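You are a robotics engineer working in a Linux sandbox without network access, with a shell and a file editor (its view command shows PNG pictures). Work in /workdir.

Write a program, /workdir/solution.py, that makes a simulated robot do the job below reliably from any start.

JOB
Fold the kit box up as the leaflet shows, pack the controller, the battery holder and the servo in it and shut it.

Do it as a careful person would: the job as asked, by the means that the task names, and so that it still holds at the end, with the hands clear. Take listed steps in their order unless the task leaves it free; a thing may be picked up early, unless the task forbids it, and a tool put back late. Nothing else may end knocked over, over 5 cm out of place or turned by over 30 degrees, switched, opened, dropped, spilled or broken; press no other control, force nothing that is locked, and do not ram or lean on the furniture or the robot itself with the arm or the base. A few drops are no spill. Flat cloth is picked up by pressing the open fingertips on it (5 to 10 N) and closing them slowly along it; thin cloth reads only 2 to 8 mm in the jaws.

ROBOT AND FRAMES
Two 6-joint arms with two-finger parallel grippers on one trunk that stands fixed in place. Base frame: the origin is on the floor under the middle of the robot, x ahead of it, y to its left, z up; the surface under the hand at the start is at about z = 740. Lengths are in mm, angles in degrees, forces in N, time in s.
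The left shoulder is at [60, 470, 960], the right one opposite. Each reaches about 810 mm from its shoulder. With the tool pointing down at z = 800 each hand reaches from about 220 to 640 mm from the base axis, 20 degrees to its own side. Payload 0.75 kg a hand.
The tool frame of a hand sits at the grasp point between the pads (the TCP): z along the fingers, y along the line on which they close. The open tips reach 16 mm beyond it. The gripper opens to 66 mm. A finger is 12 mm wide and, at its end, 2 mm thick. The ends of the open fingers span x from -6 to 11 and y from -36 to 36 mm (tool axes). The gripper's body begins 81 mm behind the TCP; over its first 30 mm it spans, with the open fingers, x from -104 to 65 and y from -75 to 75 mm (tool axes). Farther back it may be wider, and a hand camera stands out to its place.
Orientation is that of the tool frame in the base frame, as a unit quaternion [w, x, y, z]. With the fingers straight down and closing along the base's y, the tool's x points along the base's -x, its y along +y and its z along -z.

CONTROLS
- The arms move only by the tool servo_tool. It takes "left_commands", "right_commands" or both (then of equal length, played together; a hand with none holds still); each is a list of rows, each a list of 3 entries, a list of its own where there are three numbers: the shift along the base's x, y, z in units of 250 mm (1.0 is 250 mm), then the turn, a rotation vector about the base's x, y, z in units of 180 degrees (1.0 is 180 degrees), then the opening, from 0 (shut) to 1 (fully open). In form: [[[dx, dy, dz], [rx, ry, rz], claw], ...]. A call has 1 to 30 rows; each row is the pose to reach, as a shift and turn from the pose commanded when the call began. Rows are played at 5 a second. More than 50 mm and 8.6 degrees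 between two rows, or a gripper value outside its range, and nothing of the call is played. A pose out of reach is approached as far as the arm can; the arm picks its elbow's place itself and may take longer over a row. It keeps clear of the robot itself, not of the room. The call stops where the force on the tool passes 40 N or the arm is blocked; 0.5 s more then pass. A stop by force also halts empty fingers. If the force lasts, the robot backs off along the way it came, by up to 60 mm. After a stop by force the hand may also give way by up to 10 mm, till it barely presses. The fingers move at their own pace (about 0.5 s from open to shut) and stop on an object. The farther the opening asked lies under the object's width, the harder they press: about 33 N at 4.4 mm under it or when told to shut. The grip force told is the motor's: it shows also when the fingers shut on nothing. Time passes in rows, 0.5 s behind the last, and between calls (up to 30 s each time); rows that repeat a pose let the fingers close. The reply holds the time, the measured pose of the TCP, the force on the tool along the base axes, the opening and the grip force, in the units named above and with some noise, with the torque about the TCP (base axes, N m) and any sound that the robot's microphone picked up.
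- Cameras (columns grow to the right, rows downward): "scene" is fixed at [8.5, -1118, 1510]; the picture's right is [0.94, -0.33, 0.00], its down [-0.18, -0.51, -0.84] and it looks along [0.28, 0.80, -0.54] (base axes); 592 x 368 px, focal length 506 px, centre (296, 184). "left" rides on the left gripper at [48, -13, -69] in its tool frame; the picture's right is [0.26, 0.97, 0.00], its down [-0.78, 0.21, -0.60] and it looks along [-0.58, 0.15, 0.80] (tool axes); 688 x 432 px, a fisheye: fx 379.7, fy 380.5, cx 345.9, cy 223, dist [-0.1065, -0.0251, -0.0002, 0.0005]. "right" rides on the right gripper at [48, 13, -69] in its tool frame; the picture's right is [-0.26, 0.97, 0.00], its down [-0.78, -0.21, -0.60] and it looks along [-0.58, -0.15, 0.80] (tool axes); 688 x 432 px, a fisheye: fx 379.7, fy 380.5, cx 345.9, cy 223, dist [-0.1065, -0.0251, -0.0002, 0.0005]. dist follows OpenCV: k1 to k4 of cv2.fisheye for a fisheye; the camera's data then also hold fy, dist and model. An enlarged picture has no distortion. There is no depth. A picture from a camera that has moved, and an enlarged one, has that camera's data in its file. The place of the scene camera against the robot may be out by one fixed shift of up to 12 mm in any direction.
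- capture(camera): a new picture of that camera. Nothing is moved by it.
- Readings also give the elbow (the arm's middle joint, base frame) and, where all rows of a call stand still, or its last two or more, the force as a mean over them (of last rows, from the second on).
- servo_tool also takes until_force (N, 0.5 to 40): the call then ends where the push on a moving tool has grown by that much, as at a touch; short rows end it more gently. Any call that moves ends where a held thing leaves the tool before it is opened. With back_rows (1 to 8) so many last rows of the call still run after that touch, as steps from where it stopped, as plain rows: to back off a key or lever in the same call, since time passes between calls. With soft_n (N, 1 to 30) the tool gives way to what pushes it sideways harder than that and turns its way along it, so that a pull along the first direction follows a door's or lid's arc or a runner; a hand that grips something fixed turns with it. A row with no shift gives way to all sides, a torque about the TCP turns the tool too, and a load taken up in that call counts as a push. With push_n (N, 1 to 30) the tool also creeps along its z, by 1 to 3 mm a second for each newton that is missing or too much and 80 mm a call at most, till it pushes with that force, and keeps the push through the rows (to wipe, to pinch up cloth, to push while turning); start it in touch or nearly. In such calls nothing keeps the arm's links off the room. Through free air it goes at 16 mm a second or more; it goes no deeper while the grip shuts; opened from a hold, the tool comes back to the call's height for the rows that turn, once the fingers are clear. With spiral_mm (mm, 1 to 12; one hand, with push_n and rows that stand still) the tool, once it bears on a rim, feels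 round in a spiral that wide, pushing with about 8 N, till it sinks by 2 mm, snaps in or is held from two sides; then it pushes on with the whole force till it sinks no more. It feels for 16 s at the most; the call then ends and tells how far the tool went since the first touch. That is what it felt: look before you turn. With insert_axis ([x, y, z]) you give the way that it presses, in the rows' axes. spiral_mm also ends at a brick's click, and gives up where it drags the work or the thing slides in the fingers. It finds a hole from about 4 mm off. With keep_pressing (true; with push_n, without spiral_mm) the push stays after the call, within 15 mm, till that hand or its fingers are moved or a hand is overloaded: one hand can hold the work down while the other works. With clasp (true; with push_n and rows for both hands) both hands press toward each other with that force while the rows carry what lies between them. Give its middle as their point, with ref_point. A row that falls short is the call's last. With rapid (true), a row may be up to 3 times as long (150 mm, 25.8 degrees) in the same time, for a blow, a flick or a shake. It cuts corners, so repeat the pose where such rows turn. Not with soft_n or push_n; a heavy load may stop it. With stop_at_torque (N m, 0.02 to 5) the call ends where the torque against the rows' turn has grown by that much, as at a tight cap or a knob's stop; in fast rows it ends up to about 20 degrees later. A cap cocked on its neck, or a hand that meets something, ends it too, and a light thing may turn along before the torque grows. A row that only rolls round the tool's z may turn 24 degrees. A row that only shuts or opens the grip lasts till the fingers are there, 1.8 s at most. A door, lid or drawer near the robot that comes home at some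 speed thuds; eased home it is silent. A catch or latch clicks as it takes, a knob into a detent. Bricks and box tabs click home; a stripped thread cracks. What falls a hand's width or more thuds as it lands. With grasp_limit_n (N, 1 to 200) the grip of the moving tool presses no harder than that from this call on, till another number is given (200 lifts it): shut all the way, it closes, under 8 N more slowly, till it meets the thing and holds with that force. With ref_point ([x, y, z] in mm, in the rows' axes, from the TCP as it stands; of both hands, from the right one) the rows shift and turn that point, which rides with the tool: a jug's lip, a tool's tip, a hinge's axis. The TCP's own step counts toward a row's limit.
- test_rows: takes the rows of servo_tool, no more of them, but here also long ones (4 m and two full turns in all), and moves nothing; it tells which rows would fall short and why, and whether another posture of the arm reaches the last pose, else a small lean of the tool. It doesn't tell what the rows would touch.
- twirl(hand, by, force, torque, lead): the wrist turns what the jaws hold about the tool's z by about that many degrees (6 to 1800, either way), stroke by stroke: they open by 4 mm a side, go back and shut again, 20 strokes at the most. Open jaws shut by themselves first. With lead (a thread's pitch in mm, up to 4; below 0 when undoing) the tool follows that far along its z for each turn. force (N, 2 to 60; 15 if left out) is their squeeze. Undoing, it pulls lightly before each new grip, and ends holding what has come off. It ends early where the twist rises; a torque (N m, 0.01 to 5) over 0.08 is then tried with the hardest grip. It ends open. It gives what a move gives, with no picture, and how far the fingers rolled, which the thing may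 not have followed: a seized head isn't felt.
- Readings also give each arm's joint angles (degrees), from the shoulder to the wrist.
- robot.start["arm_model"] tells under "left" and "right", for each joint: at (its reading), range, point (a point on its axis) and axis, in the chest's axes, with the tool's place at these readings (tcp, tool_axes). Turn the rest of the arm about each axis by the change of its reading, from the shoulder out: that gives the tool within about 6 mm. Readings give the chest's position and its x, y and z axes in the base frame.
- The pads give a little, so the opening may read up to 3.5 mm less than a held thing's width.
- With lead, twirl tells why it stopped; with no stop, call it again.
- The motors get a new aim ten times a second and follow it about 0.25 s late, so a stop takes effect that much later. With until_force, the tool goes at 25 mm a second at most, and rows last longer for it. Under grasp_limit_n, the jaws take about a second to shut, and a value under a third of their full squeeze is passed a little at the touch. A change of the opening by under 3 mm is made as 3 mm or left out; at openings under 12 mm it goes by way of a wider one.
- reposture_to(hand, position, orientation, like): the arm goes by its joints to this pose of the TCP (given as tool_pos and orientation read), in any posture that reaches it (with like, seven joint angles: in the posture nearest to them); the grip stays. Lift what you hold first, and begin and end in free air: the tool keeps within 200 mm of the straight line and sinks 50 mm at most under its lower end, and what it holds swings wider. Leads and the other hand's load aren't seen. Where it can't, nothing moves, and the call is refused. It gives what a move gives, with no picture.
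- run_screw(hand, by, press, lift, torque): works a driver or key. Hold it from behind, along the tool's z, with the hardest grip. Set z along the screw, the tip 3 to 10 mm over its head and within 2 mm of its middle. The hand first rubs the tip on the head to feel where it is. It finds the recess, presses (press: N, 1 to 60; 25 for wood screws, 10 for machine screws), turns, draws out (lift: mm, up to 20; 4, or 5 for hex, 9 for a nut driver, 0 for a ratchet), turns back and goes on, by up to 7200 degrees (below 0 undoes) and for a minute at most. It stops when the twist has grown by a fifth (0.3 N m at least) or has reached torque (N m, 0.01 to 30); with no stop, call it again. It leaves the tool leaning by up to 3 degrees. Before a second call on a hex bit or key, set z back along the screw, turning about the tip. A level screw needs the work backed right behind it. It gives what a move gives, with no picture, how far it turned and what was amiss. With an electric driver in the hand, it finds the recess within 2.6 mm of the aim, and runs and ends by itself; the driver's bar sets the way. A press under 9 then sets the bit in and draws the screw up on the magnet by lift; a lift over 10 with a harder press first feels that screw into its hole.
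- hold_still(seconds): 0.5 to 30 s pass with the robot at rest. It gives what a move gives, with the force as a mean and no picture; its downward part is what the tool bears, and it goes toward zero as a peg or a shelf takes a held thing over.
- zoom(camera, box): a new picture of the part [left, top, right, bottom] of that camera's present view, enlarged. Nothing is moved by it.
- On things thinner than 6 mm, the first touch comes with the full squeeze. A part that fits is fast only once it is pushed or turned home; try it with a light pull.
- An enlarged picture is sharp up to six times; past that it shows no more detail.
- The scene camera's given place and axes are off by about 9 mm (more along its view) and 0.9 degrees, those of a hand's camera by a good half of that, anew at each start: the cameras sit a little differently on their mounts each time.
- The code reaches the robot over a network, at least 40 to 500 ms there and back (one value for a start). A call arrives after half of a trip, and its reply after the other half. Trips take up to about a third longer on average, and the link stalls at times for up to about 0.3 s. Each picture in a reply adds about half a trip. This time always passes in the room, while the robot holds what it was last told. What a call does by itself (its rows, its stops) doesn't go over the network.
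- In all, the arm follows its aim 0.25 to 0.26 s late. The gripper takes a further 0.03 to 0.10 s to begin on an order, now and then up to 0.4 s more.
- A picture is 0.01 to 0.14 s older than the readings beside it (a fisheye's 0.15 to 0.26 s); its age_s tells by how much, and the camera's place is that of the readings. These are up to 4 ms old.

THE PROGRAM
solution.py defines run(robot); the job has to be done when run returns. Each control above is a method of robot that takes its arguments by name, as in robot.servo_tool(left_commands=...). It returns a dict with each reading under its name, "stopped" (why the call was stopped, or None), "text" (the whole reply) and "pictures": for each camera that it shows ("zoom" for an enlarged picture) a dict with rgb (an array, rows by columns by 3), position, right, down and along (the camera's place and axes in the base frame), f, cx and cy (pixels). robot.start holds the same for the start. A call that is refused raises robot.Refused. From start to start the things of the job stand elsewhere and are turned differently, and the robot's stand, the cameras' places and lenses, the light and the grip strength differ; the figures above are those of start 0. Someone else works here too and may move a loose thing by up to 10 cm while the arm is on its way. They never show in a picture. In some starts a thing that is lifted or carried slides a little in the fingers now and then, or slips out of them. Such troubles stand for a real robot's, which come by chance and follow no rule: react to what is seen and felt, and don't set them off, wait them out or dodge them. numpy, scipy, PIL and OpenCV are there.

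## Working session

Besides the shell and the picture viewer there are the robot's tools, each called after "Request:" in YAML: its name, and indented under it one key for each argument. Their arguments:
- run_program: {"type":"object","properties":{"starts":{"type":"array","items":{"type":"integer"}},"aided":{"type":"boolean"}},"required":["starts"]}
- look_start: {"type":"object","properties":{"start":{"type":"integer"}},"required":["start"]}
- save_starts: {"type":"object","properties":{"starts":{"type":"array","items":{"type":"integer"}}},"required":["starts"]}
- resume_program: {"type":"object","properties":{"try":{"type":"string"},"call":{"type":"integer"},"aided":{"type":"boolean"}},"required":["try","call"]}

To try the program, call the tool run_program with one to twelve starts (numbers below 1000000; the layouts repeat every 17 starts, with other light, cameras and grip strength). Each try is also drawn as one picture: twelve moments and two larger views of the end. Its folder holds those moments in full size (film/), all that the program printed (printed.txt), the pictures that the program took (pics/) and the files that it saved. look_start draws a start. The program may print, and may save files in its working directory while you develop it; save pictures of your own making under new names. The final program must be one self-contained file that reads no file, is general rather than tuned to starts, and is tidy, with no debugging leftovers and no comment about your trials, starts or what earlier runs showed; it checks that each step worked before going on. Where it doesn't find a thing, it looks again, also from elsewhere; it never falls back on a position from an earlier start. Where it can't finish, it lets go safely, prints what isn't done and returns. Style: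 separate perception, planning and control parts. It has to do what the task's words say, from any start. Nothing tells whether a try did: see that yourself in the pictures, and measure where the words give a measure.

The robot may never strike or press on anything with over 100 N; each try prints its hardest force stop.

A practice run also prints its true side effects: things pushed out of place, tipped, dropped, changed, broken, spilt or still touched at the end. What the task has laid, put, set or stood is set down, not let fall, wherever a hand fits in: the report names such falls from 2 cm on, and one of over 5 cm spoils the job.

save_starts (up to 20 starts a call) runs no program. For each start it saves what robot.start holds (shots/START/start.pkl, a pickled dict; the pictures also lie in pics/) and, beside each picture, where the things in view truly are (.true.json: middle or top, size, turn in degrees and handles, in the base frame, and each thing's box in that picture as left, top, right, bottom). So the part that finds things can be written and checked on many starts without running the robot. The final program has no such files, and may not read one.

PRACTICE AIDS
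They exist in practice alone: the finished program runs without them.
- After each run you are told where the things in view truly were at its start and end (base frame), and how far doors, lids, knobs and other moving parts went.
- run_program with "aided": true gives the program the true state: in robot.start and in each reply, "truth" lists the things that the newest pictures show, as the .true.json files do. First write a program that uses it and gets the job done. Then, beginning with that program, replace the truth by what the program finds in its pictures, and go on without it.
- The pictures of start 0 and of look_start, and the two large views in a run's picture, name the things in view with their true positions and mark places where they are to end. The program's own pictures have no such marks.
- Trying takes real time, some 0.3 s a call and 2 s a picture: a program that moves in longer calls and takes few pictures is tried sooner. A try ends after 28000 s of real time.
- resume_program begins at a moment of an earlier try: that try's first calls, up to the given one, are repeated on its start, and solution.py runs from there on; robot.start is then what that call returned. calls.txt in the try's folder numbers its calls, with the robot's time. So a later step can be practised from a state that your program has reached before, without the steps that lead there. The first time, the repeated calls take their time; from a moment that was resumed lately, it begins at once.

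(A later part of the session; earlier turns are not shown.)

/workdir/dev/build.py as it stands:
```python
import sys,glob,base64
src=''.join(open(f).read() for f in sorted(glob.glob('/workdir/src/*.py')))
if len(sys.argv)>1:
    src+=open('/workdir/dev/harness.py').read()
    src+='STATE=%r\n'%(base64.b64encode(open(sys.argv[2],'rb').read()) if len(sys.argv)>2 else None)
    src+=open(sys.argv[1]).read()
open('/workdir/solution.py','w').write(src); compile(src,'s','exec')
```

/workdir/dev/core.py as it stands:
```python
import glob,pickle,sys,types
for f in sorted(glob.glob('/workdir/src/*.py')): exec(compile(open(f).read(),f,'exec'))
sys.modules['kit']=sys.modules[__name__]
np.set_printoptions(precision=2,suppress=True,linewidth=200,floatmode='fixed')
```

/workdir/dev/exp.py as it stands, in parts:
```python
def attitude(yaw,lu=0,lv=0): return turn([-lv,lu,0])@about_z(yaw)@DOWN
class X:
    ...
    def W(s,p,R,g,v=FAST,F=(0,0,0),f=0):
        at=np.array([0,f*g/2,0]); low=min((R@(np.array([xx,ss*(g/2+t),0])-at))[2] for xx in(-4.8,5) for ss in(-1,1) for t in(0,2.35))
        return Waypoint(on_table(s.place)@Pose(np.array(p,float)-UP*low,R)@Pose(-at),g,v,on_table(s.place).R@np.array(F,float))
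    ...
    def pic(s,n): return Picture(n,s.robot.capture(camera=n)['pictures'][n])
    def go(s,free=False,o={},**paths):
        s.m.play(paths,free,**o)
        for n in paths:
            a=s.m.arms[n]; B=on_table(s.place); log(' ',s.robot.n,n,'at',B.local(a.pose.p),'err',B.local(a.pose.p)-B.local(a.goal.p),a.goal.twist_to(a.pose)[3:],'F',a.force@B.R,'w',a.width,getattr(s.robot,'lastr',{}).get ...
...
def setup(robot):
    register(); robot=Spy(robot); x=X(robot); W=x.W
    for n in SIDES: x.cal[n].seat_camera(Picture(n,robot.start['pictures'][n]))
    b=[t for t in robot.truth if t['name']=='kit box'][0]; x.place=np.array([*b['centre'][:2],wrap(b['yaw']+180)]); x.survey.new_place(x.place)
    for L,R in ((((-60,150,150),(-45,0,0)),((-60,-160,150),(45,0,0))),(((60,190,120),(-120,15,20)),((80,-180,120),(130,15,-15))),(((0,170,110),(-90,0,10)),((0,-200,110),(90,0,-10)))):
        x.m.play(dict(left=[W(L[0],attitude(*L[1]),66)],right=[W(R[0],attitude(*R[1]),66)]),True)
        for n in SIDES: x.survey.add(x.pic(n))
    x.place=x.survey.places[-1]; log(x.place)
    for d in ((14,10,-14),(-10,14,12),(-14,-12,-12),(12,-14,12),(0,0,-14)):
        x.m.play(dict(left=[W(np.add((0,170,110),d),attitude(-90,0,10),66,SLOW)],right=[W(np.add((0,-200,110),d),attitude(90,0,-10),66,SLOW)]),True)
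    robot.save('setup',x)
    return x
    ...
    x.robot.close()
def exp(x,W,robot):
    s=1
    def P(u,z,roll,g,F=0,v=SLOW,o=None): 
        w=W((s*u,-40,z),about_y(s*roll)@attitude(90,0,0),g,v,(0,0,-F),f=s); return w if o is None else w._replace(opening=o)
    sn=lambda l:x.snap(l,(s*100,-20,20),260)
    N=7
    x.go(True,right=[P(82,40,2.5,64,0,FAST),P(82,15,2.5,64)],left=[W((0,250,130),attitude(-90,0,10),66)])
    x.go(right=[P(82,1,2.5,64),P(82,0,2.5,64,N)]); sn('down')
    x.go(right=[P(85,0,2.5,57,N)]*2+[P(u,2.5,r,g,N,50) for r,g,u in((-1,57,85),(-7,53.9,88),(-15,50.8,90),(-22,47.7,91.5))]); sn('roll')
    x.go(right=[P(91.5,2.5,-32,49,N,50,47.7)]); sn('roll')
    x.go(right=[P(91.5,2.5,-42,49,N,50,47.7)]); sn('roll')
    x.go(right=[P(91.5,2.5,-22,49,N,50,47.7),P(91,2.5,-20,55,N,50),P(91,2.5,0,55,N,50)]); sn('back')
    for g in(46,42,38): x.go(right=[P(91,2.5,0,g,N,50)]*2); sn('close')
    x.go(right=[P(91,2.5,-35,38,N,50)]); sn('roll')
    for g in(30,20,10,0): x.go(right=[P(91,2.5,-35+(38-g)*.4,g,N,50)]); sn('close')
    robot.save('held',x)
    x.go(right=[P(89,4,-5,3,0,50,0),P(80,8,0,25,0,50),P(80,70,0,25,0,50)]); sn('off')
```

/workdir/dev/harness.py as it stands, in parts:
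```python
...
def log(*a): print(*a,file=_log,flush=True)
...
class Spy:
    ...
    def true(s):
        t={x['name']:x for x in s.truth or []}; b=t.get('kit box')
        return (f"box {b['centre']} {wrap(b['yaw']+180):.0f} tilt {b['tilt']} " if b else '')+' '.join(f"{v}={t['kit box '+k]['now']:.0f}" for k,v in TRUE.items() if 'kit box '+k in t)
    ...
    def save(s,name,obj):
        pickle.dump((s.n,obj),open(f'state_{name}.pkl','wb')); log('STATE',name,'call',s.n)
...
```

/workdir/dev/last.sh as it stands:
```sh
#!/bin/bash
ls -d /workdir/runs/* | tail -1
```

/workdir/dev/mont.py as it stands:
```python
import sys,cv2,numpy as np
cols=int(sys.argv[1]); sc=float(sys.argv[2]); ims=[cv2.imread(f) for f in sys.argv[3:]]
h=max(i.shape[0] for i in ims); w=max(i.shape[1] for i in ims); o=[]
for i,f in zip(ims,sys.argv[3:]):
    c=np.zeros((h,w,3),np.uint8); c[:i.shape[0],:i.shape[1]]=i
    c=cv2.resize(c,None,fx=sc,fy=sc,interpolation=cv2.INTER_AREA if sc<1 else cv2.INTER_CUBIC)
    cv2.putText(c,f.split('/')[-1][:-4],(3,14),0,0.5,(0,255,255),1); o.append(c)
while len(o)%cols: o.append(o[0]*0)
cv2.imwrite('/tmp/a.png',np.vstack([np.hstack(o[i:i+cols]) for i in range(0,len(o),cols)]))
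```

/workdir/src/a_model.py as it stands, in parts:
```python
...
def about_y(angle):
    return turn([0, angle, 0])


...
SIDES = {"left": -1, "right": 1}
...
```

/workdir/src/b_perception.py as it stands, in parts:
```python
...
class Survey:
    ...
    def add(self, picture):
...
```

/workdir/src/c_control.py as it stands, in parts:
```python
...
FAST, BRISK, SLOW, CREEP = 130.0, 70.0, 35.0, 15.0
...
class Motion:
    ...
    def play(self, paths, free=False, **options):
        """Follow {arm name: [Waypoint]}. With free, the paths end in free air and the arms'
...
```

Request:
run_program:
  starts: [7]
  aided: true

```text
start 7: the program crashed; ended at 4 s after 3 calls; force stops 0; side effects: none; picture: runs/016_start7/film.png
truly, at the start (base frame, mm): kit box middle [351.0, -104.0, 741.0], turned 157.0 degrees; controller middle [344.0, 179.0, 750.0], turned 138.0 degrees; kit box inside top [351.0, -106.0, 743.0], turned 157.0 degrees; battery holder middle [517.0, 268.0, 750.0], turned -95.0 degrees; servo middle [356.0, 290.0, 750.0], turned -73.0 degrees; kit box right side middle [244.0, -58.0, 741.0], turned to 0.0 degrees (shut 90.0, open 0.0); kit box right front ear middle [289.0, 45.0, 741.0], turned to -0.0 degrees (shut 90.0, open 0.0); kit box front wall middle [396.0, -1.0, 741.0], turned to -0.0 degrees (shut 90.0, open 0.0); kit box right back ear middle [200.0, -160.0, 741.0], turned to 0.0 degrees (shut 90.0, open 0.0); kit box wall top middle [407.0, 25.0, 741.0], turned to -0.0 degrees (shut 90.0, open 0.0); kit box back wall middle [307.0, -207.0, 741.0], turned to -0.0 degrees (shut 90.0, open 0.0); kit box inner wall middle [419.0, 51.0, 741.0], turned to -0.0 degrees (shut 90.0, open 0.0); kit box left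 side middle [459.0, -151.0, 741.0], turned to 0.0 degrees (shut 90.0, open 0.0); kit box left front ear middle [503.0, -47.0, 741.0], turned to -0.0 degrees (shut 90.0, open 0.0); kit box left back ear middle [414.0, -253.0, 741.0], turned to 0.0 degrees (shut 90.0, open 0.0); kit box right lid wing middle [165.0, -266.0, 741.0], turned to 0.0 degrees (shut 90.0, open 0.0)
truly, at the end (base frame, mm): kit box middle [351.0, -104.0, 741.0], turned 157.0 degrees; controller middle [344.0, 179.0, 750.0], turned 138.0 degrees; kit box inside top [351.0, -106.0, 743.0], turned 157.0 degrees; battery holder middle [517.0, 268.0, 750.0], turned -95.0 degrees; servo middle [356.0, 290.0, 750.0], turned -73.0 degrees; kit box wall top middle [407.0, 25.0, 741.0], turned to -0.0 degrees (shut 90.0, open 0.0); kit box inner wall middle [419.0, 51.0, 741.0], turned to -0.0 degrees (shut 90.0, open 0.0); kit box right front ear middle [289.0, 45.0, 741.0], turned to -0.0 degrees (shut 90.0, open 0.0); kit box front wall middle [396.0, -1.0, 741.0], turned to -0.0 degrees (shut 90.0, open 0.0); kit box back wall middle [307.0, -207.0, 741.0], turned to -0.0 degrees (shut 90.0, open 0.0); kit box lid middle [264.0, -305.0, 741.0], turned to 0.0 degrees (shut 90.0, open 0.0); kit box right lid wing middle [165.0, -266.0, 741.0], turned to 0.0 degrees (shut 90.0, open 0.0); kit box right back ear middle [200.0, -160.0, 741.0], turned to 0.0 degrees (shut 90.0, open 0.0); kit box right side middle [244.0, -58.0, 741.0], turned to 0.0 degrees (shut 90.0, open 0.0); kit box lid flap middle [224.0, -400.0, 741.0], turned to 0.0 degrees (shut 90.0, open 0.0); kit box left lid wing middle [361.0, -351.0, 741.0], turned to 0.0 degrees (shut 90.0, open 0.0)
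truly, parts that move: kit box right side turns from 90 (shut) to 0 (open) degrees: 0 at the start, 0 to 0 on the way, 0 at the end; kit box right front ear turns from 90 (shut) to 0 (open) degrees: -0 at the start, -0 to -0 on the way, -0 at the end; kit box front wall turns from 90 (shut) to 0 (open) degrees: -0 at the start, -0 to -0 on the way, -0 at the end; kit box right back ear turns from 90 (shut) to 0 (open) degrees: 0 at the start, 0 to 0 on the way, 0 at the end; kit box wall top turns from 90 (shut) to 0 (open) degrees: -0 at the start, -0 to -0 on the way, -0 at the end; kit box back wall turns from 90 (shut) to 0 (open) degrees: -0 at the start, -0 to -0 on the way, -0 at the end; kit box inner wall turns from 90 (shut) to 0 (open) degrees: -0 at the start, -0 to -0 on the way, -0 at the end; kit box left side turns from 90 (shut) to 0 (open) degrees: 0 at the start, 0 to 0 on the way, 0 at the end
Traceback (most recent call last):
  File "solution.py", line 672, in run
    register(); x=restore(robot) if STATE else setup(robot)
                                               ~~~~~^^^^^^^
  File "solution.py", line 664, in setup
    x.m.play(dict(left=[W(L[0],attitude(*L[1]),66)],right=[W(R[0],attitude(*R[1]),66)]),True)
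    ~~~~~~~~^^^^^^^^^^^^^^^^^^^^^^^^^^^^^^^^^^^^^^^^^^^^^^^^^^^^^^^^^^^^^^^^^^^^^^^^^^^^^^^^^
  File "solution.py", line 577, in play
    raise Failed(f"the {name} arm cannot reach")
kit.Failed: the left arm cannot reach
```

```bash
cd /workdir && d=$(sh dev/last.sh); cat $d/log.txt; python3 dev/mont.py 4 0.45 $d/s*_*.png
```

```text
[ WARN:0@0.011] global loadsave.cpp:275 findDecoder imread_('/workdir/runs/016_start7/s*_*.png'): can't open/read file: check file path/integrity
Traceback (most recent call last):
  File "/workdir/dev/mont.py", line 3, in <module>
    h=max(i.shape[0] for i in ims); w=max(i.shape[1] for i in ims); o=[]
  File "/workdir/dev/mont.py", line 3, in <genexpr>
    h=max(i.shape[0] for i in ims); w=max(i.shape[1] for i in ims); o=[]
          ^^^^^^^
AttributeError: 'NoneType' object has no attribute 'shape'
```

View /tmp/a.png

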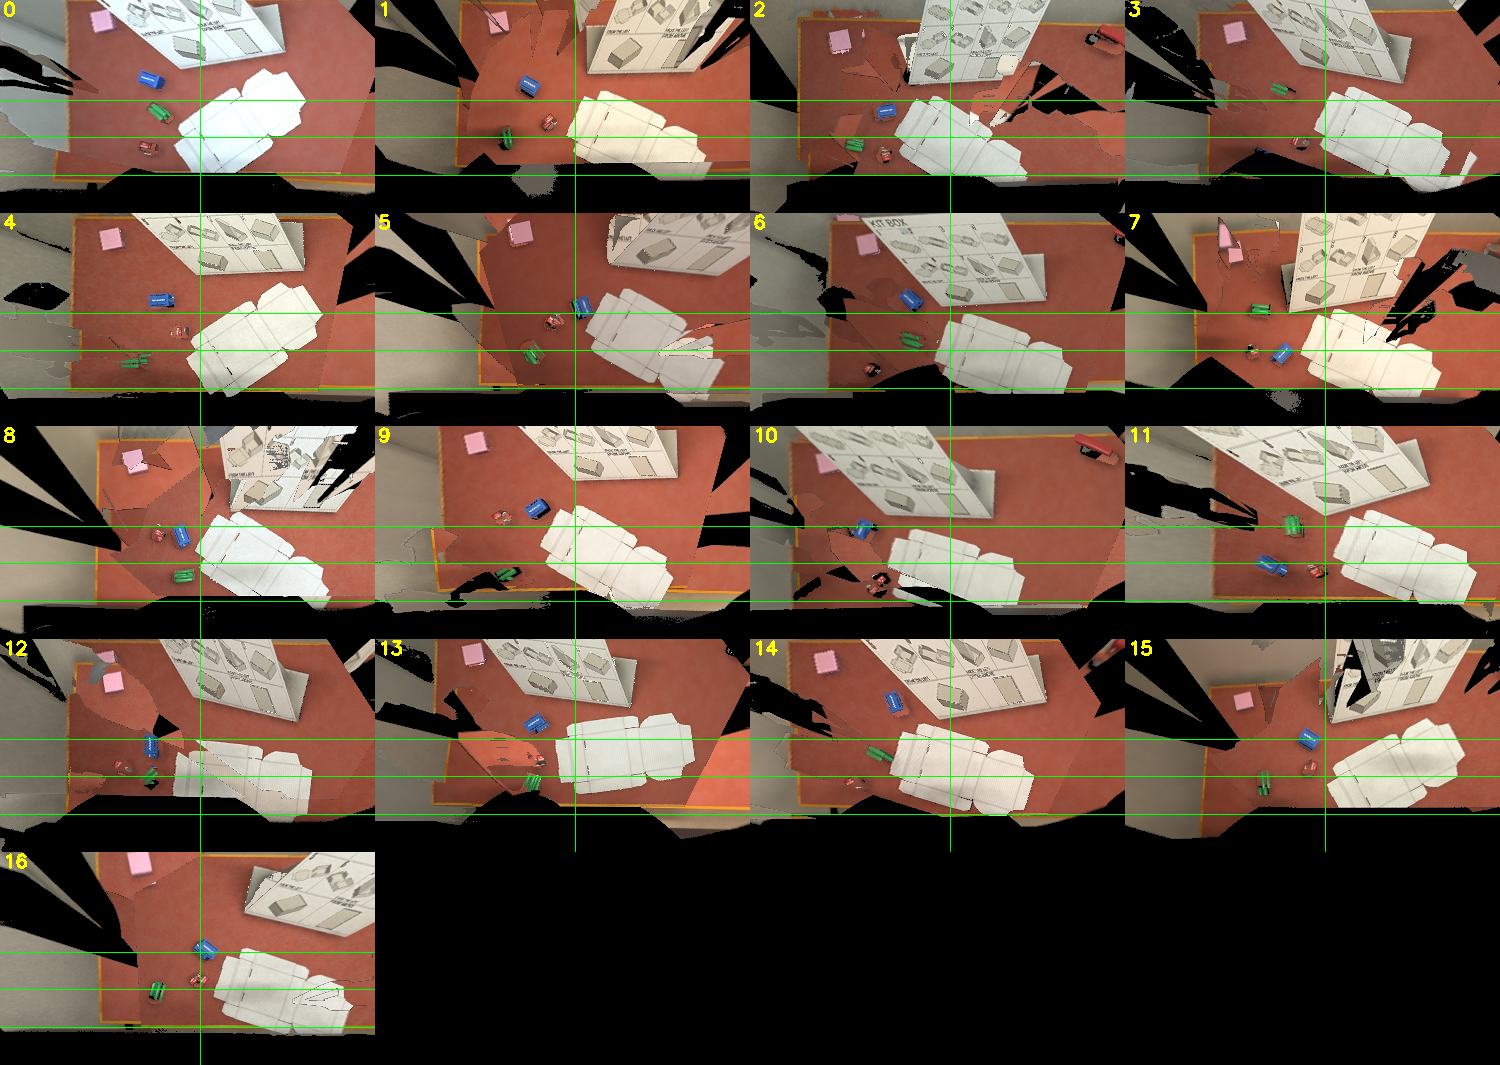

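```bash
cd /workdir && sed -i '1i import os; os.system("rm -f /tmp/a.png")' dev/mont.py && python3 - <<'E'
s=open('dev/e1.py').read(); e=open('dev/exp.py').read(); e=e[e.index('def exp('):]
a=s.index("    for L,R in (("); b=s.index("    robot.save('setup'")
s=s[:a]+'''    y=x.place[1]; x.place=np.array([360,0,0.]); yl=max(y+170,20)
    for L,R in ((((-60,yl-20,150),(-45,0,0)),((-60,y-160,150),(45,0,0))),(((60,yl+30,120),(-115,5,20)),((80,y-180,120),(120,10,-15))),(((0,yl,110),(-90,0,10)),((0,y-130,110),(80,0,-5)))):
        x.m.play(dict(left=[W(L[0],attitude(*L[1]),66)],right=[W(R[0],attitude(*R[1]),66)]),True)
        for n in SIDES: x.survey.add(x.pic(n))
    for d in ((14,10,-14),(-10,14,12),(-14,-12,-12),(12,-14,12),(0,0,-14),(-12,0,0),(12,0,12),(0,0,0)):
        x.m.play(dict(left=[W(np.add(L[0],d),attitude(*L[1]),66,SLOW)],right=[W(np.add(R[0],d),attitude(*R[1]),66,SLOW)]),True)
    x.place=x.survey.places[-1]; log(x.place)
'''+s[b:]
open('dev/e1.py','w').write(s); open('dev/exp.py','w').write(s+e)
E
python3 dev/build.py dev/exp.py
```

```text
(no output)
```

Request:
run_program:
  starts: [7]
  aided: true

```text
start 7: the program ran to its end; ended at 55 s after 46 calls; force stops 0; side effects: none; picture: runs/017_start7/film.png
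truly, at the start (base frame, mm): kit box middle [351.0, -104.0, 741.0], turned 157.0 degrees; controller middle [344.0, 179.0, 750.0], turned 138.0 degrees; kit box inside top [351.0, -106.0, 743.0], turned 157.0 degrees; battery holder middle [517.0, 268.0, 750.0], turned -95.0 degrees; servo middle [356.0, 290.0, 750.0], turned -73.0 degrees; kit box right side middle [244.0, -58.0, 741.0], turned to 0.0 degrees (shut 90.0, open 0.0); kit box right front ear middle [289.0, 45.0, 741.0], turned to -0.0 degrees (shut 90.0, open 0.0); kit box front wall middle [396.0, -1.0, 741.0], turned to -0.0 degrees (shut 90.0, open 0.0); kit box right back ear middle [200.0, -160.0, 741.0], turned to 0.0 degrees (shut 90.0, open 0.0); kit box wall top middle [407.0, 25.0, 741.0], turned to -0.0 degrees (shut 90.0, open 0.0); kit box back wall middle [307.0, -207.0, 741.0], turned to -0.0 degrees (shut 90.0, open 0.0); kit box inner wall middle [419.0, 51.0, 741.0], turned to -0.0 degrees (shut 90.0, open 0.0); kit box left side middle [459.0, -151.0, 741.0], turned to 0.0 degrees (shut 90.0, open 0.0); kit box left front ear middle [503.0, -47.0, 741.0], turned to -0.0 degrees (shut 90.0, open 0.0); kit box left back ear middle [414.0, -253.0, 741.0], turned to 0.0 degrees (shut 90.0, open 0.0); kit box right lid wing middle [165.0, -266.0, 741.0], turned to 0.0 degrees (shut 90.0, open 0.0)
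truly, at the end (base frame, mm): kit box middle [349.0, -103.0, 741.0], turned 157.0 degrees; controller middle [344.0, 179.0, 750.0], turned 138.0 degrees; kit box inside top [348.0, -104.0, 743.0], turned 157.0 degrees; battery holder middle [517.0, 268.0, 750.0], turned -95.0 degrees; servo middle [356.0, 290.0, 750.0], turned -73.0 degrees; kit box left side middle [456.0, -149.0, 742.0], turned to 0.0 degrees (shut 90.0, open 0.0); kit box left back ear middle [412.0, -252.0, 742.0], turned to 0.2 degrees (shut 90.0, open 0.0); kit box back wall middle [305.0, -206.0, 742.0], turned to 0.0 degrees (shut 90.0, open 0.0); kit box inner wall middle [415.0, 53.0, 742.0], turned to -0.0 degrees (shut 90.0, open 0.0); kit box left front ear middle [501.0, -45.0, 742.0], turned to 0.1 degrees (shut 90.0, open 0.0); kit box wall top middle [404.0, 27.0, 742.0], turned to -0.0 degrees (shut 90.0, open 0.0); kit box front wall middle [393.0, 0.0, 742.0], turned to 0.2 degrees (shut 90.0, open 0.0); kit box left lid wing middle [359.0, -350.0, 742.0], turned to 0.0 degrees (shut 90.0, open 0.0); kit box lid middle [263.0, -304.0, 742.0], turned to -0.0 degrees (shut 90.0, open 0.0); kit box right side middle [241.0, -57.0, 741.0], turned to -0.0 degrees (shut 90.0, open 0.0); kit box right front ear middle [285.0, 47.0, 741.0], turned to -0.0 degrees (shut 90.0, open 0.0)
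truly, parts that move: kit box right side turns from 90 (shut) to 0 (open) degrees: 0 at the start, 0 to 0 on the way, -0 at the end; kit box right front ear turns from 90 (shut) to 0 (open) degrees: -0 at the start, -0 to -0 on the way, -0 at the end; kit box front wall turns from 90 (shut) to 0 (open) degrees: -0 at the start, -0 to 0.3 on the way, 0.2 at the end; kit box right back ear turns from 90 (shut) to 0 (open) degrees: 0 at the start, 0 to 0.1 on the way, 0.1 at the end; kit box wall top turns from 90 (shut) to 0 (open) degrees: -0 at the start, -0 to -0 on the way, -0 at the end; kit box back wall turns from 90 (shut) to 0 (open) degrees: -0 at the start, -0 to 0.1 on the way, 0 at the end; kit box inner wall turns from 90 (shut) to 0 (open) degrees: -0 at the start, -0 to -0 on the way, -0 at the end; kit box left side turns from 90 (shut) to 0 (open) degrees: 0 at the start, 0 to 0.9 on the way, 0 at the end
```

```bash
cd /workdir && d=$(sh dev/last.sh); cat $d/log.txt; python3 dev/mont.py 4 0.45 $d/s*_*.png
```

```text
[ 345.9 -102.9  -23.4]
STATE setup call 17
  18 right at [111.7 -42.   15.4] err [-2.2 -2.  -1.1] [-0.3  0.3 -0.2] F [-2.4 -5.8  4.7] w 66.0 0.1
  18 left at [ -0.2 249.3 131.2] err [-0.2 -0.7  0.3] [-0.2  0.4 -0.1] F [-19.1   4.   -1.3] w 66.0 0.1
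  19 right at [111.9 -41.5   2.8] err [-2.1 -1.5  1.3] [-0.2  0.2 -0.7] F [-2.9 -2.3 21.1] w 65.0 0.1
[20] s1 down: box [351.0, -104.0, 741.0] -23 tilt 0 ns=0 fs=0 nfe=-0 ffe=-0 fbe=0 front=-0 top=-0 inner=-0 back=-0 lid=0 fw=0
  21 right at [110.1 -41.4  13.3] err [-3.5 -1.4  1. ] [-0.2  0.6  0. ] F [-0.6  7.7  8.1] w 48.2 0.1
[22] s2 roll: box [351.0, -104.0, 741.0] -23 tilt 0 ns=-0 fs=1 nfe=0 ffe=-0 fbe=0 front=0 top=-0 inner=-0 back=0 lid=-0 fw=0
  23 right at [108.4 -40.3  16.7] err [-3.9 -0.3 -0. ] [-0.1  0.2  0.2] F [-3.3 -0.1 17.3] w 47.5 0.0
[24] s3 roll: box [351.0, -104.0, 741.0] -23 tilt 0 ns=-0 fs=1 nfe=0 ffe=-0 fbe=0 front=0 top=-0 inner=-0 back=0 lid=-0 fw=0
  25 right at [105.7 -40.1  19.9] err [-4.  -0.1 -0.6] [-0.3  0.6  0.3] F [-4.9 -0.6 18.5] w 47.2 0.1
[26] s4 roll: box [351.0, -104.0, 741.0] -23 tilt 0 ns=-0 fs=1 ffe=-0 nbe=0 fbe=0 front=0 top=-0 inner=-0 back=0 lid=-0 fw=0
  27 right at [118.  -39.8   3.7] err [-0.5  0.2  1.2] [-0.1  0.2 -0. ] F [ -6.4 -10.5  15.4] w 54.8 0.0
[28] s5 back: box [351.0, -104.0, 741.0] -23 tilt 0 ns=-0 fs=1 nfe=-0 ffe=-0 fbe=0 front=0 top=-0 inner=-0 back=0 lid=-0 fw=0
  29 right at [117.9 -39.9   4.1] err [3.9 0.1 1.6] [ 0.2 -0.3 -0.6] F [11.1 15.3  2.1] w 48.0 6.9
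[30] s6 close: box [351.0, -104.0, 741.0] -23 tilt 0 ns=-0 fs=1 nfe=-0 ffe=-0 fbe=0 front=0 top=-0 inner=-0 back=0 lid=-0 fw=0
  31 right at [117.5 -40.2   4.4] err [ 5.5 -0.2  1.9] [ 0.5 -0.5 -0.7] F [12.6 15.3  2. ] w 42.0 0.7
[32] s7 close: box [350.0, -103.0, 741.0] -23 tilt 0 ns=-0 fs=-0 nfe=-0 ffe=0 fbe=0 front=0 top=-0 inner=-0 back=0 lid=-0 fw=0
  33 right at [115.8 -40.    4.7] err [ 5.8 -0.   2.2] [ 0.3 -0.5 -0.6] F [11.3 13.9  1.6] w 38.0 0.0
[34] s8 close: box [351.0, -103.0, 741.0] -23 tilt 0 ns=-0 fs=-0 nfe=-0 ffe=0 fbe=0 front=0 top=-0 inner=-0 back=0 lid=-0 fw=0
  35 right at [109.  -40.   14.7] err [ 2.5  0.  -0. ] [0.2 0.3 0.1] F [ 3.2  3.2 13.6] w 37.0 0.0
[36] s9 roll: box [350.0, -103.0, 741.0] -23 tilt 0 ns=-0 fs=0 nfe=-0 ffe=0 fbe=0 front=0 top=-0 inner=-0 back=0 lid=-0 fw=0
  37 right at [108.  -40.8  12.5] err [ 4.2 -0.8  0.9] [ 0.1 -0.4  0.1] F [ 1.9 -1.4  1.3] w 29.0 0.1
[38] s10 close: box [350.0, -103.0, 741.0] -23 tilt 0 ns=-0 fs=0 ffe=0 nbe=0 fbe=0 front=0 top=-0 inner=-0 back=0 lid=-0 fw=0
  39 right at [102.4 -40.4   9.1] err [ 2.6 -0.4  0.9] [-0.1  0.1  0. ] F [-0.1 -3.6  2.7] w 19.0 0.0
[40] s11 close: box [350.0, -103.0, 741.0] -23 tilt 0 ns=-0 fs=0 ffe=0 nbe=0 fbe=0 front=0 top=-0 inner=-0 back=0 lid=-0 fw=0
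  41 right at [ 98.3 -39.7   6.5] err [2.8 0.3 1.1] [ 0.3 -0.  -0. ] F [ 1.9 -0.1  0.2] w 9.5 0.0
[42] s12 close: box [350.0, -103.0, 741.0] -23 tilt 0 ns=-0 fs=0 ffe=0 nbe=0 fbe=0 front=0 top=-0 inner=-0 back=0 lid=-0 fw=0
  43 right at [ 93.5 -40.1   4.6] err [ 2.5 -0.1  1.3] [ 0.2 -0.2  0.1] F [-1.7 -5.5  2.6] w 0.0 26.1
[44] s13 close: box [350.0, -103.0, 741.0] -23 tilt 0 ns=-0 fs=0 ffe=0 nbe=0 fbe=0 front=0 top=-0 inner=-0 back=0 lid=-0 fw=0
STATE held call 44
  45 right at [ 92.2 -40.2  68.1] err [-0.3 -0.2 -1.9] [-0.1  0.3 -0. ] F [-1.4 -0.4 -8.7] w 25.0 0.0
[46] s14 off: box [349.0, -103.0, 741.0] -23 tilt 0 ns=-0 fs=0 nfe=-0 ffe=0 fbe=0 front=0 top=-0 inner=-0 back=0 lid=-0 fw=0
```

View /tmp/a.png

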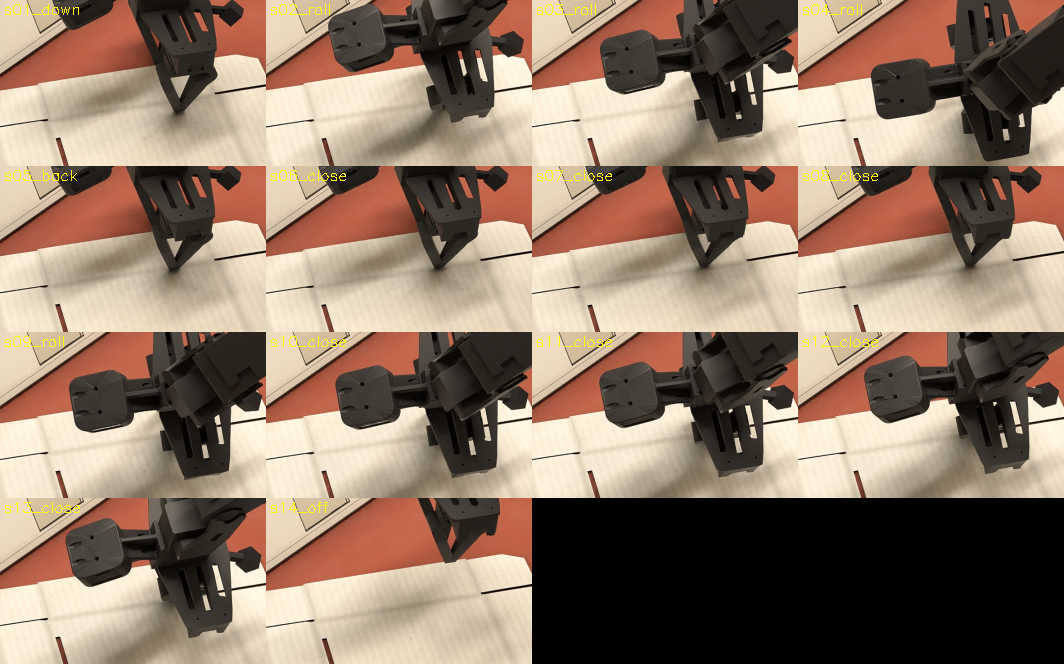

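```bash
cd /workdir && (cd dev; python3 - <<'E'
from core import *
D=[d for d in pickle.load(open('../runs/015_start14/rec.pkl','rb')) if d['n']=='right']
np.set_printoptions(precision=3)
for a,b in zip(D,D[1:]):
    if np.allclose(a['cmd'][0],b['cmd'][0]): print(b['t']-a['t'],b['q']-a['q'],a['sense'],a['F'],b['F'])
E
)
cat dev/e1.py > dev/exp.py; cat >> dev/exp.py <<'E'
def exp(x,W,robot):
    s=1
    def P(u,z,roll,g,F=0,v=SLOW,o=None): 
        w=W((s*u,-40,z),about_y(s*roll)@attitude(90,0,0),g,v,(0,0,-F),f=s); return w if o is None else w._replace(opening=o)
    def sn(l):
        p=robot.zoom(camera='right',box=[190,120,560,352])['pictures']['zoom']; robot.k+=1; cv2.imwrite(f's{robot.k:02d}_{l}.png',p['rgb'][...,::-1]); log(l,robot.true())
    N=5
    x.go(True,right=[P(82,40,2.5,66,0,FAST),P(82,15,2.5,66)],left=[W((0,250,130),attitude(-90,0,10),66)])
    x.go(right=[P(82,1,2.5,66),P(82,0,2.5,66,N)]); sn('down')
    for o in(62,58): x.go(right=[P(82,0,2.5,66,N,o=o)]); sn('close')
    x.go(right=[P(82,0,2.5,66,N,o=58)]*5)
    x.go(right=[P(82,0,2.5,66,N,o=54.5)]); sn('close')
    for r in(1,-1,-3,-6,-10): x.go(right=[P(82,min(2.8,2.8-r*1.15),r,66,10,o=54.5)]); sn('roll')
E
python3 dev/build.py dev/exp.py runs/017_start7/state_setup.pkl
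```

```text
3.6999999999999957 [-0.043 -0.097  0.137 -0.000 -0.025 -0.053] [-1.000 -1.000  1.000  1.000 -1.000  1.000] [15.800  7.100 -2.100] [13.000  6.400 -4.200]
3.700000000000003 [ 0.112  0.056 -0.228 -0.142 -0.043  0.091] [ 1.000  1.000 -1.000  1.000 -1.000 -1.000] [-10.100  -6.000   3.000] [-8.100 -3.100  4.000]
3.700000000000003 [ 0.029  0.048 -0.208 -0.076  0.046 -0.008] [ 1.000  1.000 -1.000 -1.000  1.000  1.000] [-15.600  -9.600  -1.000] [-10.500  -8.100  -0.300]
3.799999999999983 [ 0.047  0.040 -0.149 -0.081 -0.094  0.189] [-1.000  1.000 -1.000 -1.000  1.000  1.000] [-11.600  -4.500   0.100] [-8.900 -3.600 -0.200]
```

Request:
resume_program:
  try: "017_start7"
  call: 17
  aided: true

```text
start 7: the program ran to its end; ended at 42 s after 20 calls; force stops 0; side effects: kit box is still touched; picture: runs/018_start7/film.png
truly, at the start (base frame, mm): kit box middle [351.0, -104.0, 741.0], turned 157.0 degrees; controller middle [344.0, 179.0, 750.0], turned 138.0 degrees; kit box inside top [351.0, -106.0, 743.0], turned 157.0 degrees; battery holder middle [517.0, 268.0, 750.0], turned -95.0 degrees; servo middle [356.0, 290.0, 750.0], turned -73.0 degrees; kit box right side middle [244.0, -58.0, 741.0], turned to 0.0 degrees (shut 90.0, open 0.0); kit box right front ear middle [289.0, 45.0, 741.0], turned to -0.0 degrees (shut 90.0, open 0.0); kit box front wall middle [396.0, -1.0, 741.0], turned to -0.0 degrees (shut 90.0, open 0.0); kit box right back ear middle [200.0, -160.0, 741.0], turned to 0.0 degrees (shut 90.0, open 0.0); kit box wall top middle [407.0, 25.0, 741.0], turned to -0.0 degrees (shut 90.0, open 0.0); kit box back wall middle [307.0, -207.0, 741.0], turned to -0.0 degrees (shut 90.0, open 0.0); kit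 box inner wall middle [419.0, 51.0, 741.0], turned to -0.0 degrees (shut 90.0, open 0.0); kit box left side middle [459.0, -151.0, 741.0], turned to 0.0 degrees (shut 90.0, open 0.0); kit box left front ear middle [503.0, -47.0, 741.0], turned to -0.0 degrees (shut 90.0, open 0.0); kit box left back ear middle [414.0, -253.0, 741.0], turned to 0.0 degrees (shut 90.0, open 0.0); kit box right lid wing middle [165.0, -266.0, 741.0], turned to 0.0 degrees (shut 90.0, open 0.0)
truly, at the end (base frame, mm): kit box middle [352.0, -104.0, 741.0], turned 157.0 degrees; controller middle [344.0, 179.0, 750.0], turned 138.0 degrees; kit box inside top [351.0, -106.0, 743.0], turned 157.0 degrees; battery holder middle [517.0, 268.0, 750.0], turned -95.0 degrees; servo middle [356.0, 290.0, 750.0], turned -73.0 degrees; kit box left side middle [459.0, -151.0, 742.0], turned to 1.1 degrees (shut 90.0, open 0.0); kit box left back ear middle [415.0, -253.0, 742.0], turned to 0.1 degrees (shut 90.0, open 0.0); kit box back wall middle [307.0, -207.0, 741.0], turned to 0.1 degrees (shut 90.0, open 0.0); kit box left front ear middle [504.0, -48.0, 742.0], turned to -0.0 degrees (shut 90.0, open 0.0); kit box inner wall middle [419.0, 51.0, 742.0], turned to -0.0 degrees (shut 90.0, open 0.0); kit box wall top middle [408.0, 25.0, 742.0], turned to -0.0 degrees (shut 90.0, open 0.0); kit box left lid wing middle [361.0, -351.0, 742.0], turned to 0.0 degrees (shut 90.0, open 0.0); kit box front wall middle [396.0, -1.0, 742.0], turned to -0.0 degrees (shut 90.0, open 0.0); kit box lid middle [265.0, -306.0, 742.0], turned to -0.1 degrees (shut 90.0, open 0.0); kit box right front ear middle [289.0, 45.0, 742.0], turned to -0.0 degrees (shut 90.0, open 0.0); kit box right side middle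 [244.0, -58.0, 742.0], turned to -0.0 degrees (shut 90.0, open 0.0)
truly, parts that move: kit box right side turns from 90 (shut) to 0 (open) degrees: 0 at the start, 0 to 0 on the way, -0 at the end; kit box right front ear turns from 90 (shut) to 0 (open) degrees: -0 at the start, -0 to -0 on the way, -0 at the end; kit box front wall turns from 90 (shut) to 0 (open) degrees: -0 at the start, -0 to -0 on the way, -0 at the end; kit box right back ear turns from 90 (shut) to 0 (open) degrees: 0 at the start, 0 to 0 on the way, 0 at the end; kit box wall top turns from 90 (shut) to 0 (open) degrees: -0 at the start, -0 to -0 on the way, -0 at the end; kit box back wall turns from 90 (shut) to 0 (open) degrees: -0 at the start, -0 to 0.1 on the way, 0.1 at the end; kit box inner wall turns from 90 (shut) to 0 (open) degrees: -0 at the start, -0 to -0 on the way, -0 at the end; kit box left side turns from 90 (shut) to 0 (open) degrees: 0 at the start, 0 to 4.9 on the way, 1.1 at the end
```

```bash
cd /workdir && d=$(sh dev/last.sh); cat $d/log.txt; python3 dev/mont.py 3 0.6 $d/s*_*.png
```

```text
  18 right at [112.2 -41.8  14.8] err [-2.8 -1.8 -1.8] [-0.1  0.3  0. ] F [-2.4 -3.3  4.1] w 66.0 0.1
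  18 left at [ -0.5 248.6 131.8] err [-0.5 -1.4  0.9] [-0.4  0.2 -0.2] F [-20.    5.4  -1.7] w 66.0 0.0
  19 right at [112.6 -41.3   3. ] err [-2.4 -1.3  1.5] [ 0.1  0.2 -0.2] F [-2.6 -4.7 15.2] w 65.5 0.0
down box [351.0, -104.0, 741.0] -23 tilt 0 ns=0 fs=0 nfe=-0 ffe=-0 fbe=0 front=-0 top=-0 inner=-0 back=-0 lid=0 fw=0
  21 right at [114.1 -41.1   2.8] err [-0.9 -1.1  1.3] [ 0.  -0.1 -0.2] F [-4.2 -9.2 14.2] w 61.5 0.1
close box [351.0, -104.0, 741.0] -23 tilt 0 ns=0 fs=0 nfe=-0 ffe=0 fbe=0 front=-0 top=-0 inner=-0 back=0 lid=0 fw=0
  23 right at [114.9 -40.9   2.7] err [-0.1 -0.9  1.2] [ 0.  -0.1 -0.3] F [ -5.1 -10.7  14.7] w 59.0 2.2
close box [351.0, -104.0, 741.0] -23 tilt 0 ns=-0 fs=0 nfe=-0 ffe=-0 fbe=0 front=-0 top=-0 inner=-0 back=0 lid=-0 fw=0
  25 right at [115.  -40.8   2.8] err [-0.  -0.8  1.2] [-0.1  0.  -0.3] F [-3.9 -8.7 13.7] w 59.0 2.0
  26 right at [115.2 -40.9   2.8] err [ 0.2 -0.9  1.2] [-0.1  0.  -0.3] F [ -4.6 -10.3  13. ] w 56.2 4.1
close box [352.0, -104.0, 741.0] -23 tilt 0 ns=-0 fs=0 nfe=-0 ffe=-0 fbe=0 front=-0 top=-0 inner=-0 back=0 lid=-0 fw=0
  28 right at [115.2 -41.1   3.4] err [ 0.2 -1.1  1.1] [ 0.2  0.1 -0.3] F [ 8.2 11.8  6.9] w 56.0 4.0
roll box [352.0, -104.0, 741.0] -23 tilt 0 ns=-0 fs=2 nfe=-0 ffe=-0 fbe=0 front=-0 top=-0 inner=-0 back=0 lid=-0 fw=0
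  30 right at [115.2 -40.9   4.4] err [ 0.2 -0.9  1. ] [ 0.2  0.4 -0.3] F [ 7.5 11.2  8.3] w 56.0 3.5
roll box [352.0, -104.0, 741.0] -23 tilt 0 ns=-0 fs=3 nfe=-0 ffe=-0 fbe=0 front=-0 top=-0 inner=-0 back=0 lid=-0 fw=0
  32 right at [114.9 -41.    5.5] err [-0.1 -1.   0.9] [-0.   0.3 -0.2] F [ 6.7 10.7  7.9] w 56.0 3.7
roll box [352.0, -104.0, 741.0] -23 tilt 0 ns=-0 fs=1 nfe=-0 ffe=-0 fbe=0 front=-0 top=-0 inner=-0 back=0 lid=-0 fw=0
  34 right at [114.2 -41.    6.7] err [-0.6 -1.   0.2] [-0.1  0.4 -0.1] F [ 6.4 12.1  6.7] w 55.0 0.0
roll box [352.0, -104.0, 741.0] -23 tilt 0 ns=-0 fs=1 nfe=-0 ffe=-0 fbe=0 front=-0 top=-0 inner=-0 back=0 lid=-0 fw=0
  36 right at [113.6 -40.8   9. ] err [-0.9 -0.8  0. ] [ 0.2  0.2 -0.1] F [ 5.5 11.3  6.5] w 54.8 0.1
roll box [352.0, -104.0, 741.0] -23 tilt 0 ns=-0 fs=1 nfe=-0 ffe=-0 fbe=0 front=-0 top=-0 inner=-0 back=0 lid=-0 fw=0
```

View /tmp/a.png

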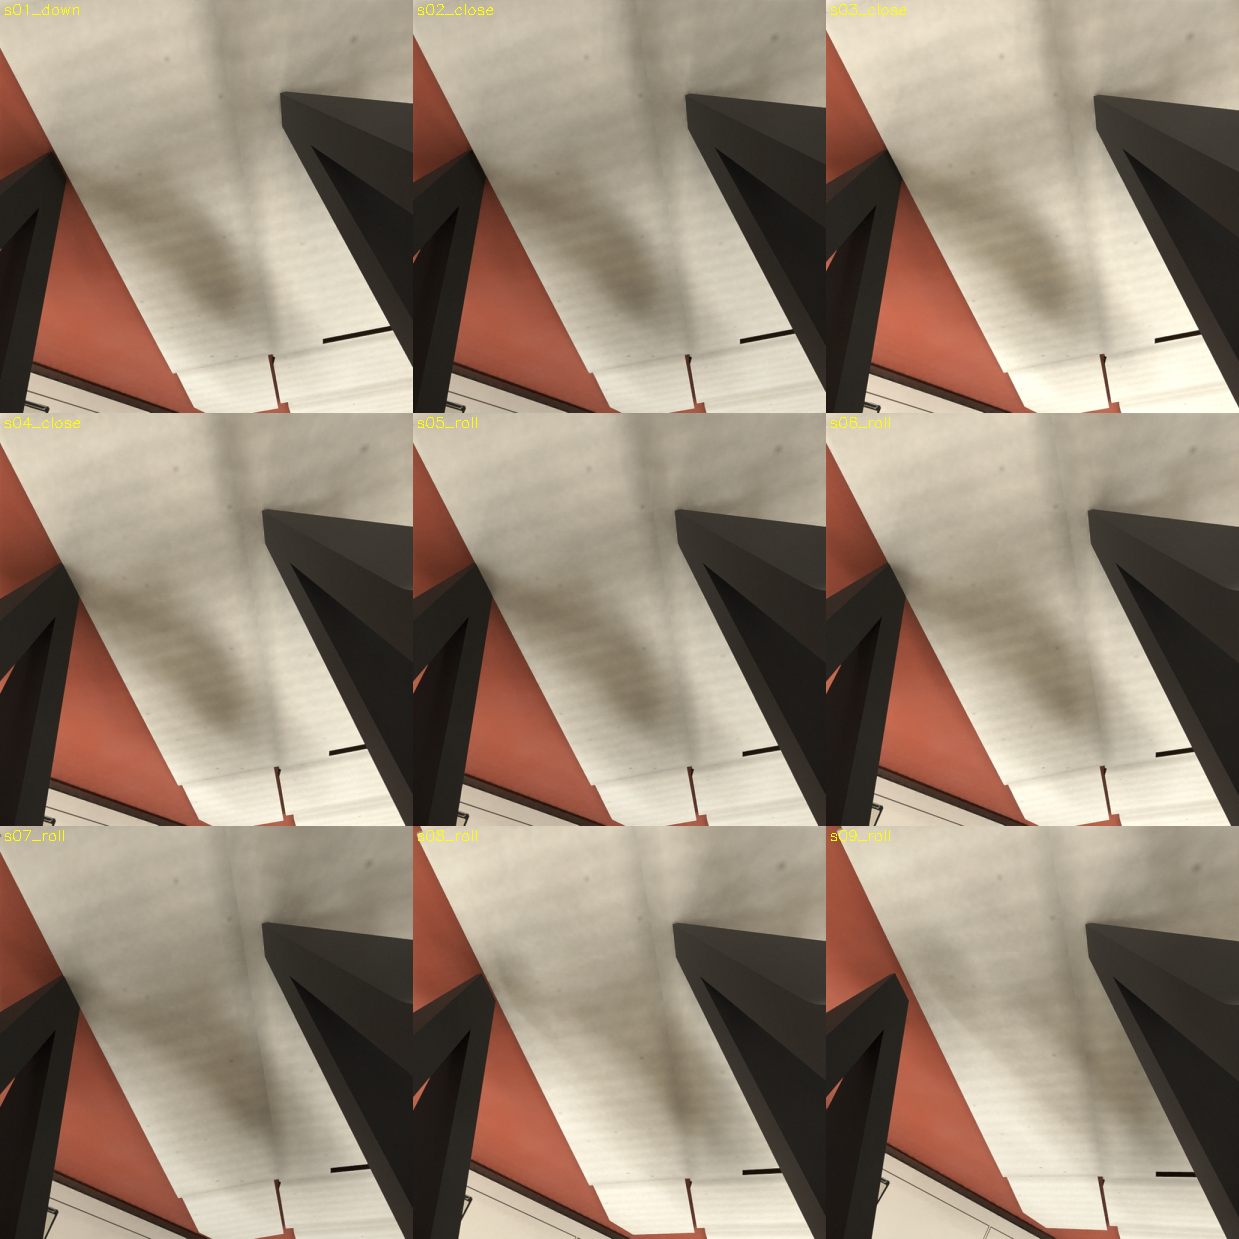

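```bash
cd /workdir && cat dev/e1.py > dev/exp.py; cat >> dev/exp.py <<'E'
def exp(x,W,robot):
    s=1
    def P(u,z,roll,g,F=0,v=SLOW,o=None): 
        w=W((s*u,-99,z),about_y(s*roll)@attitude(90,0,0),g,v,(0,0,-F),f=s); return w if o is None else w._replace(opening=o)
    def sn(l):
        p=robot.zoom(camera='right',box=[190,120,560,352])['pictures']['zoom']; robot.k+=1; cv2.imwrite(f's{robot.k:02d}_{l}.png',p['rgb'][...,::-1]); log(l,robot.true())
    N=4
    x.go(True,right=[P(88,40,1.5,60,0,FAST),P(88,15,1.5,60)],left=[W((0,250,130),attitude(-90,0,10),66)])
    x.go(right=[P(88,1,1.5,60),P(88,0,1.5,60,N)]); sn('down')
    for o in(54,50,46,41): x.go(right=[P(88,0,1.5,60,N,o=o)]); sn('close')
    for r in(-10,-25,-45): x.go(right=[P(94.7,-r*.04,r,45,3,o=41)]); sn('roll')
    x.go(right=[P(94.7,1,-30,45,3,o=41),P(94.7,1,-30,45,0,o=56),P(88,20,-30,45,0,o=56)]); sn('off')
E
python3 dev/build.py dev/exp.py runs/017_start7/state_setup.pkl
```

```text
(no output)
```

Request:
resume_program:
  try: "017_start7"
  call: 17
  aided: true

```text
start 7: the program ran to its end; ended at 49 s after 19 calls; force stops 0; side effects: kit box left back ear is still touched; kit box back is still touched; picture: runs/019_start7/film.png
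truly, at the start (base frame, mm): kit box middle [351.0, -104.0, 741.0], turned 157.0 degrees; controller middle [344.0, 179.0, 750.0], turned 138.0 degrees; kit box inside top [351.0, -106.0, 743.0], turned 157.0 degrees; battery holder middle [517.0, 268.0, 750.0], turned -95.0 degrees; servo middle [356.0, 290.0, 750.0], turned -73.0 degrees; kit box right side middle [244.0, -58.0, 741.0], turned to 0.0 degrees (shut 90.0, open 0.0); kit box right front ear middle [289.0, 45.0, 741.0], turned to -0.0 degrees (shut 90.0, open 0.0); kit box front wall middle [396.0, -1.0, 741.0], turned to -0.0 degrees (shut 90.0, open 0.0); kit box right back ear middle [200.0, -160.0, 741.0], turned to 0.0 degrees (shut 90.0, open 0.0); kit box wall top middle [407.0, 25.0, 741.0], turned to -0.0 degrees (shut 90.0, open 0.0); kit box back wall middle [307.0, -207.0, 741.0], turned to -0.0 degrees (shut 90.0, open 0.0); kit box inner wall middle [419.0, 51.0, 741.0], turned to -0.0 degrees (shut 90.0, open 0.0); kit box left side middle [459.0, -151.0, 741.0], turned to 0.0 degrees (shut 90.0, open 0.0); kit box left front ear middle [503.0, -47.0, 741.0], turned to -0.0 degrees (shut 90.0, open 0.0); kit box left back ear middle [414.0, -253.0, 741.0], turned to 0.0 degrees (shut 90.0, open 0.0); kit box right lid wing middle [165.0, -266.0, 741.0], turned to 0.0 degrees (shut 90.0, open 0.0)
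truly, at the end (base frame, mm): kit box middle [343.0, -98.0, 751.0], turned 156.0 degrees; controller middle [344.0, 179.0, 750.0], turned 138.0 degrees; kit box inside top [342.0, -99.0, 753.0], turned 156.0 degrees; battery holder middle [517.0, 268.0, 750.0], turned -95.0 degrees; servo middle [356.0, 290.0, 750.0], turned -73.0 degrees; kit box left back ear middle [403.0, -246.0, 768.0], turned to -0.3 degrees (shut 90.0, open 0.0); kit box left side middle [448.0, -144.0, 767.0], turned to 20.0 degrees (shut 90.0, open 0.0); kit box back wall middle [298.0, -201.0, 751.0], turned to -1.4 degrees (shut 90.0, open 0.0); kit box left lid wing middle [352.0, -344.0, 756.0], turned to 0.1 degrees (shut 90.0, open 0.0); kit box inner wall middle [411.0, 58.0, 750.0], turned to -0.0 degrees (shut 90.0, open 0.0); kit box lid middle [255.0, -299.0, 749.0], turned to -0.2 degrees (shut 90.0, open 0.0); kit box wall top middle [400.0, 32.0, 750.0], turned to 0.0 degrees (shut 90.0, open 0.0); kit box front wall middle [388.0, 5.0, 750.0], turned to 0.2 degrees (shut 90.0, open 0.0); kit box left front ear middle [493.0, -41.0, 767.0], turned to 0.0 degrees (shut 90.0, open 0.0); kit box right back ear middle [191.0, -153.0, 745.0], turned to 0.1 degrees (shut 90.0, open 0.0); kit box right front ear middle [281.0, 52.0, 743.0], turned to 0.4 degrees (shut 90.0, open 0.0)
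truly, parts that move: kit box right side turns from 90 (shut) to 0 (open) degrees: 0 at the start, 0 to 0 on the way, 0 at the end; kit box right front ear turns from 90 (shut) to 0 (open) degrees: -0 at the start, -0 to 0.4 on the way, 0.4 at the end; kit box front wall turns from 90 (shut) to 0 (open) degrees: -0 at the start, -0 to 0.2 on the way, 0.2 at the end; kit box right back ear turns from 90 (shut) to 0 (open) degrees: 0 at the start, 0 to 0.1 on the way, 0.1 at the end; kit box wall top turns from 90 (shut) to 0 (open) degrees: -0 at the start, -0 to -0 on the way, 0 at the end; kit box back wall turns from 90 (shut) to 0 (open) degrees: -0 at the start, -1.4 to 0.1 on the way, -1.4 at the end; kit box inner wall turns from 90 (shut) to 0 (open) degrees: -0 at the start, -0 to -0 on the way, -0 at the end; kit box left side turns from 90 (shut) to 0 (open) degrees: 0 at the start, -0.1 to 43.8 on the way, 20 at the end
```

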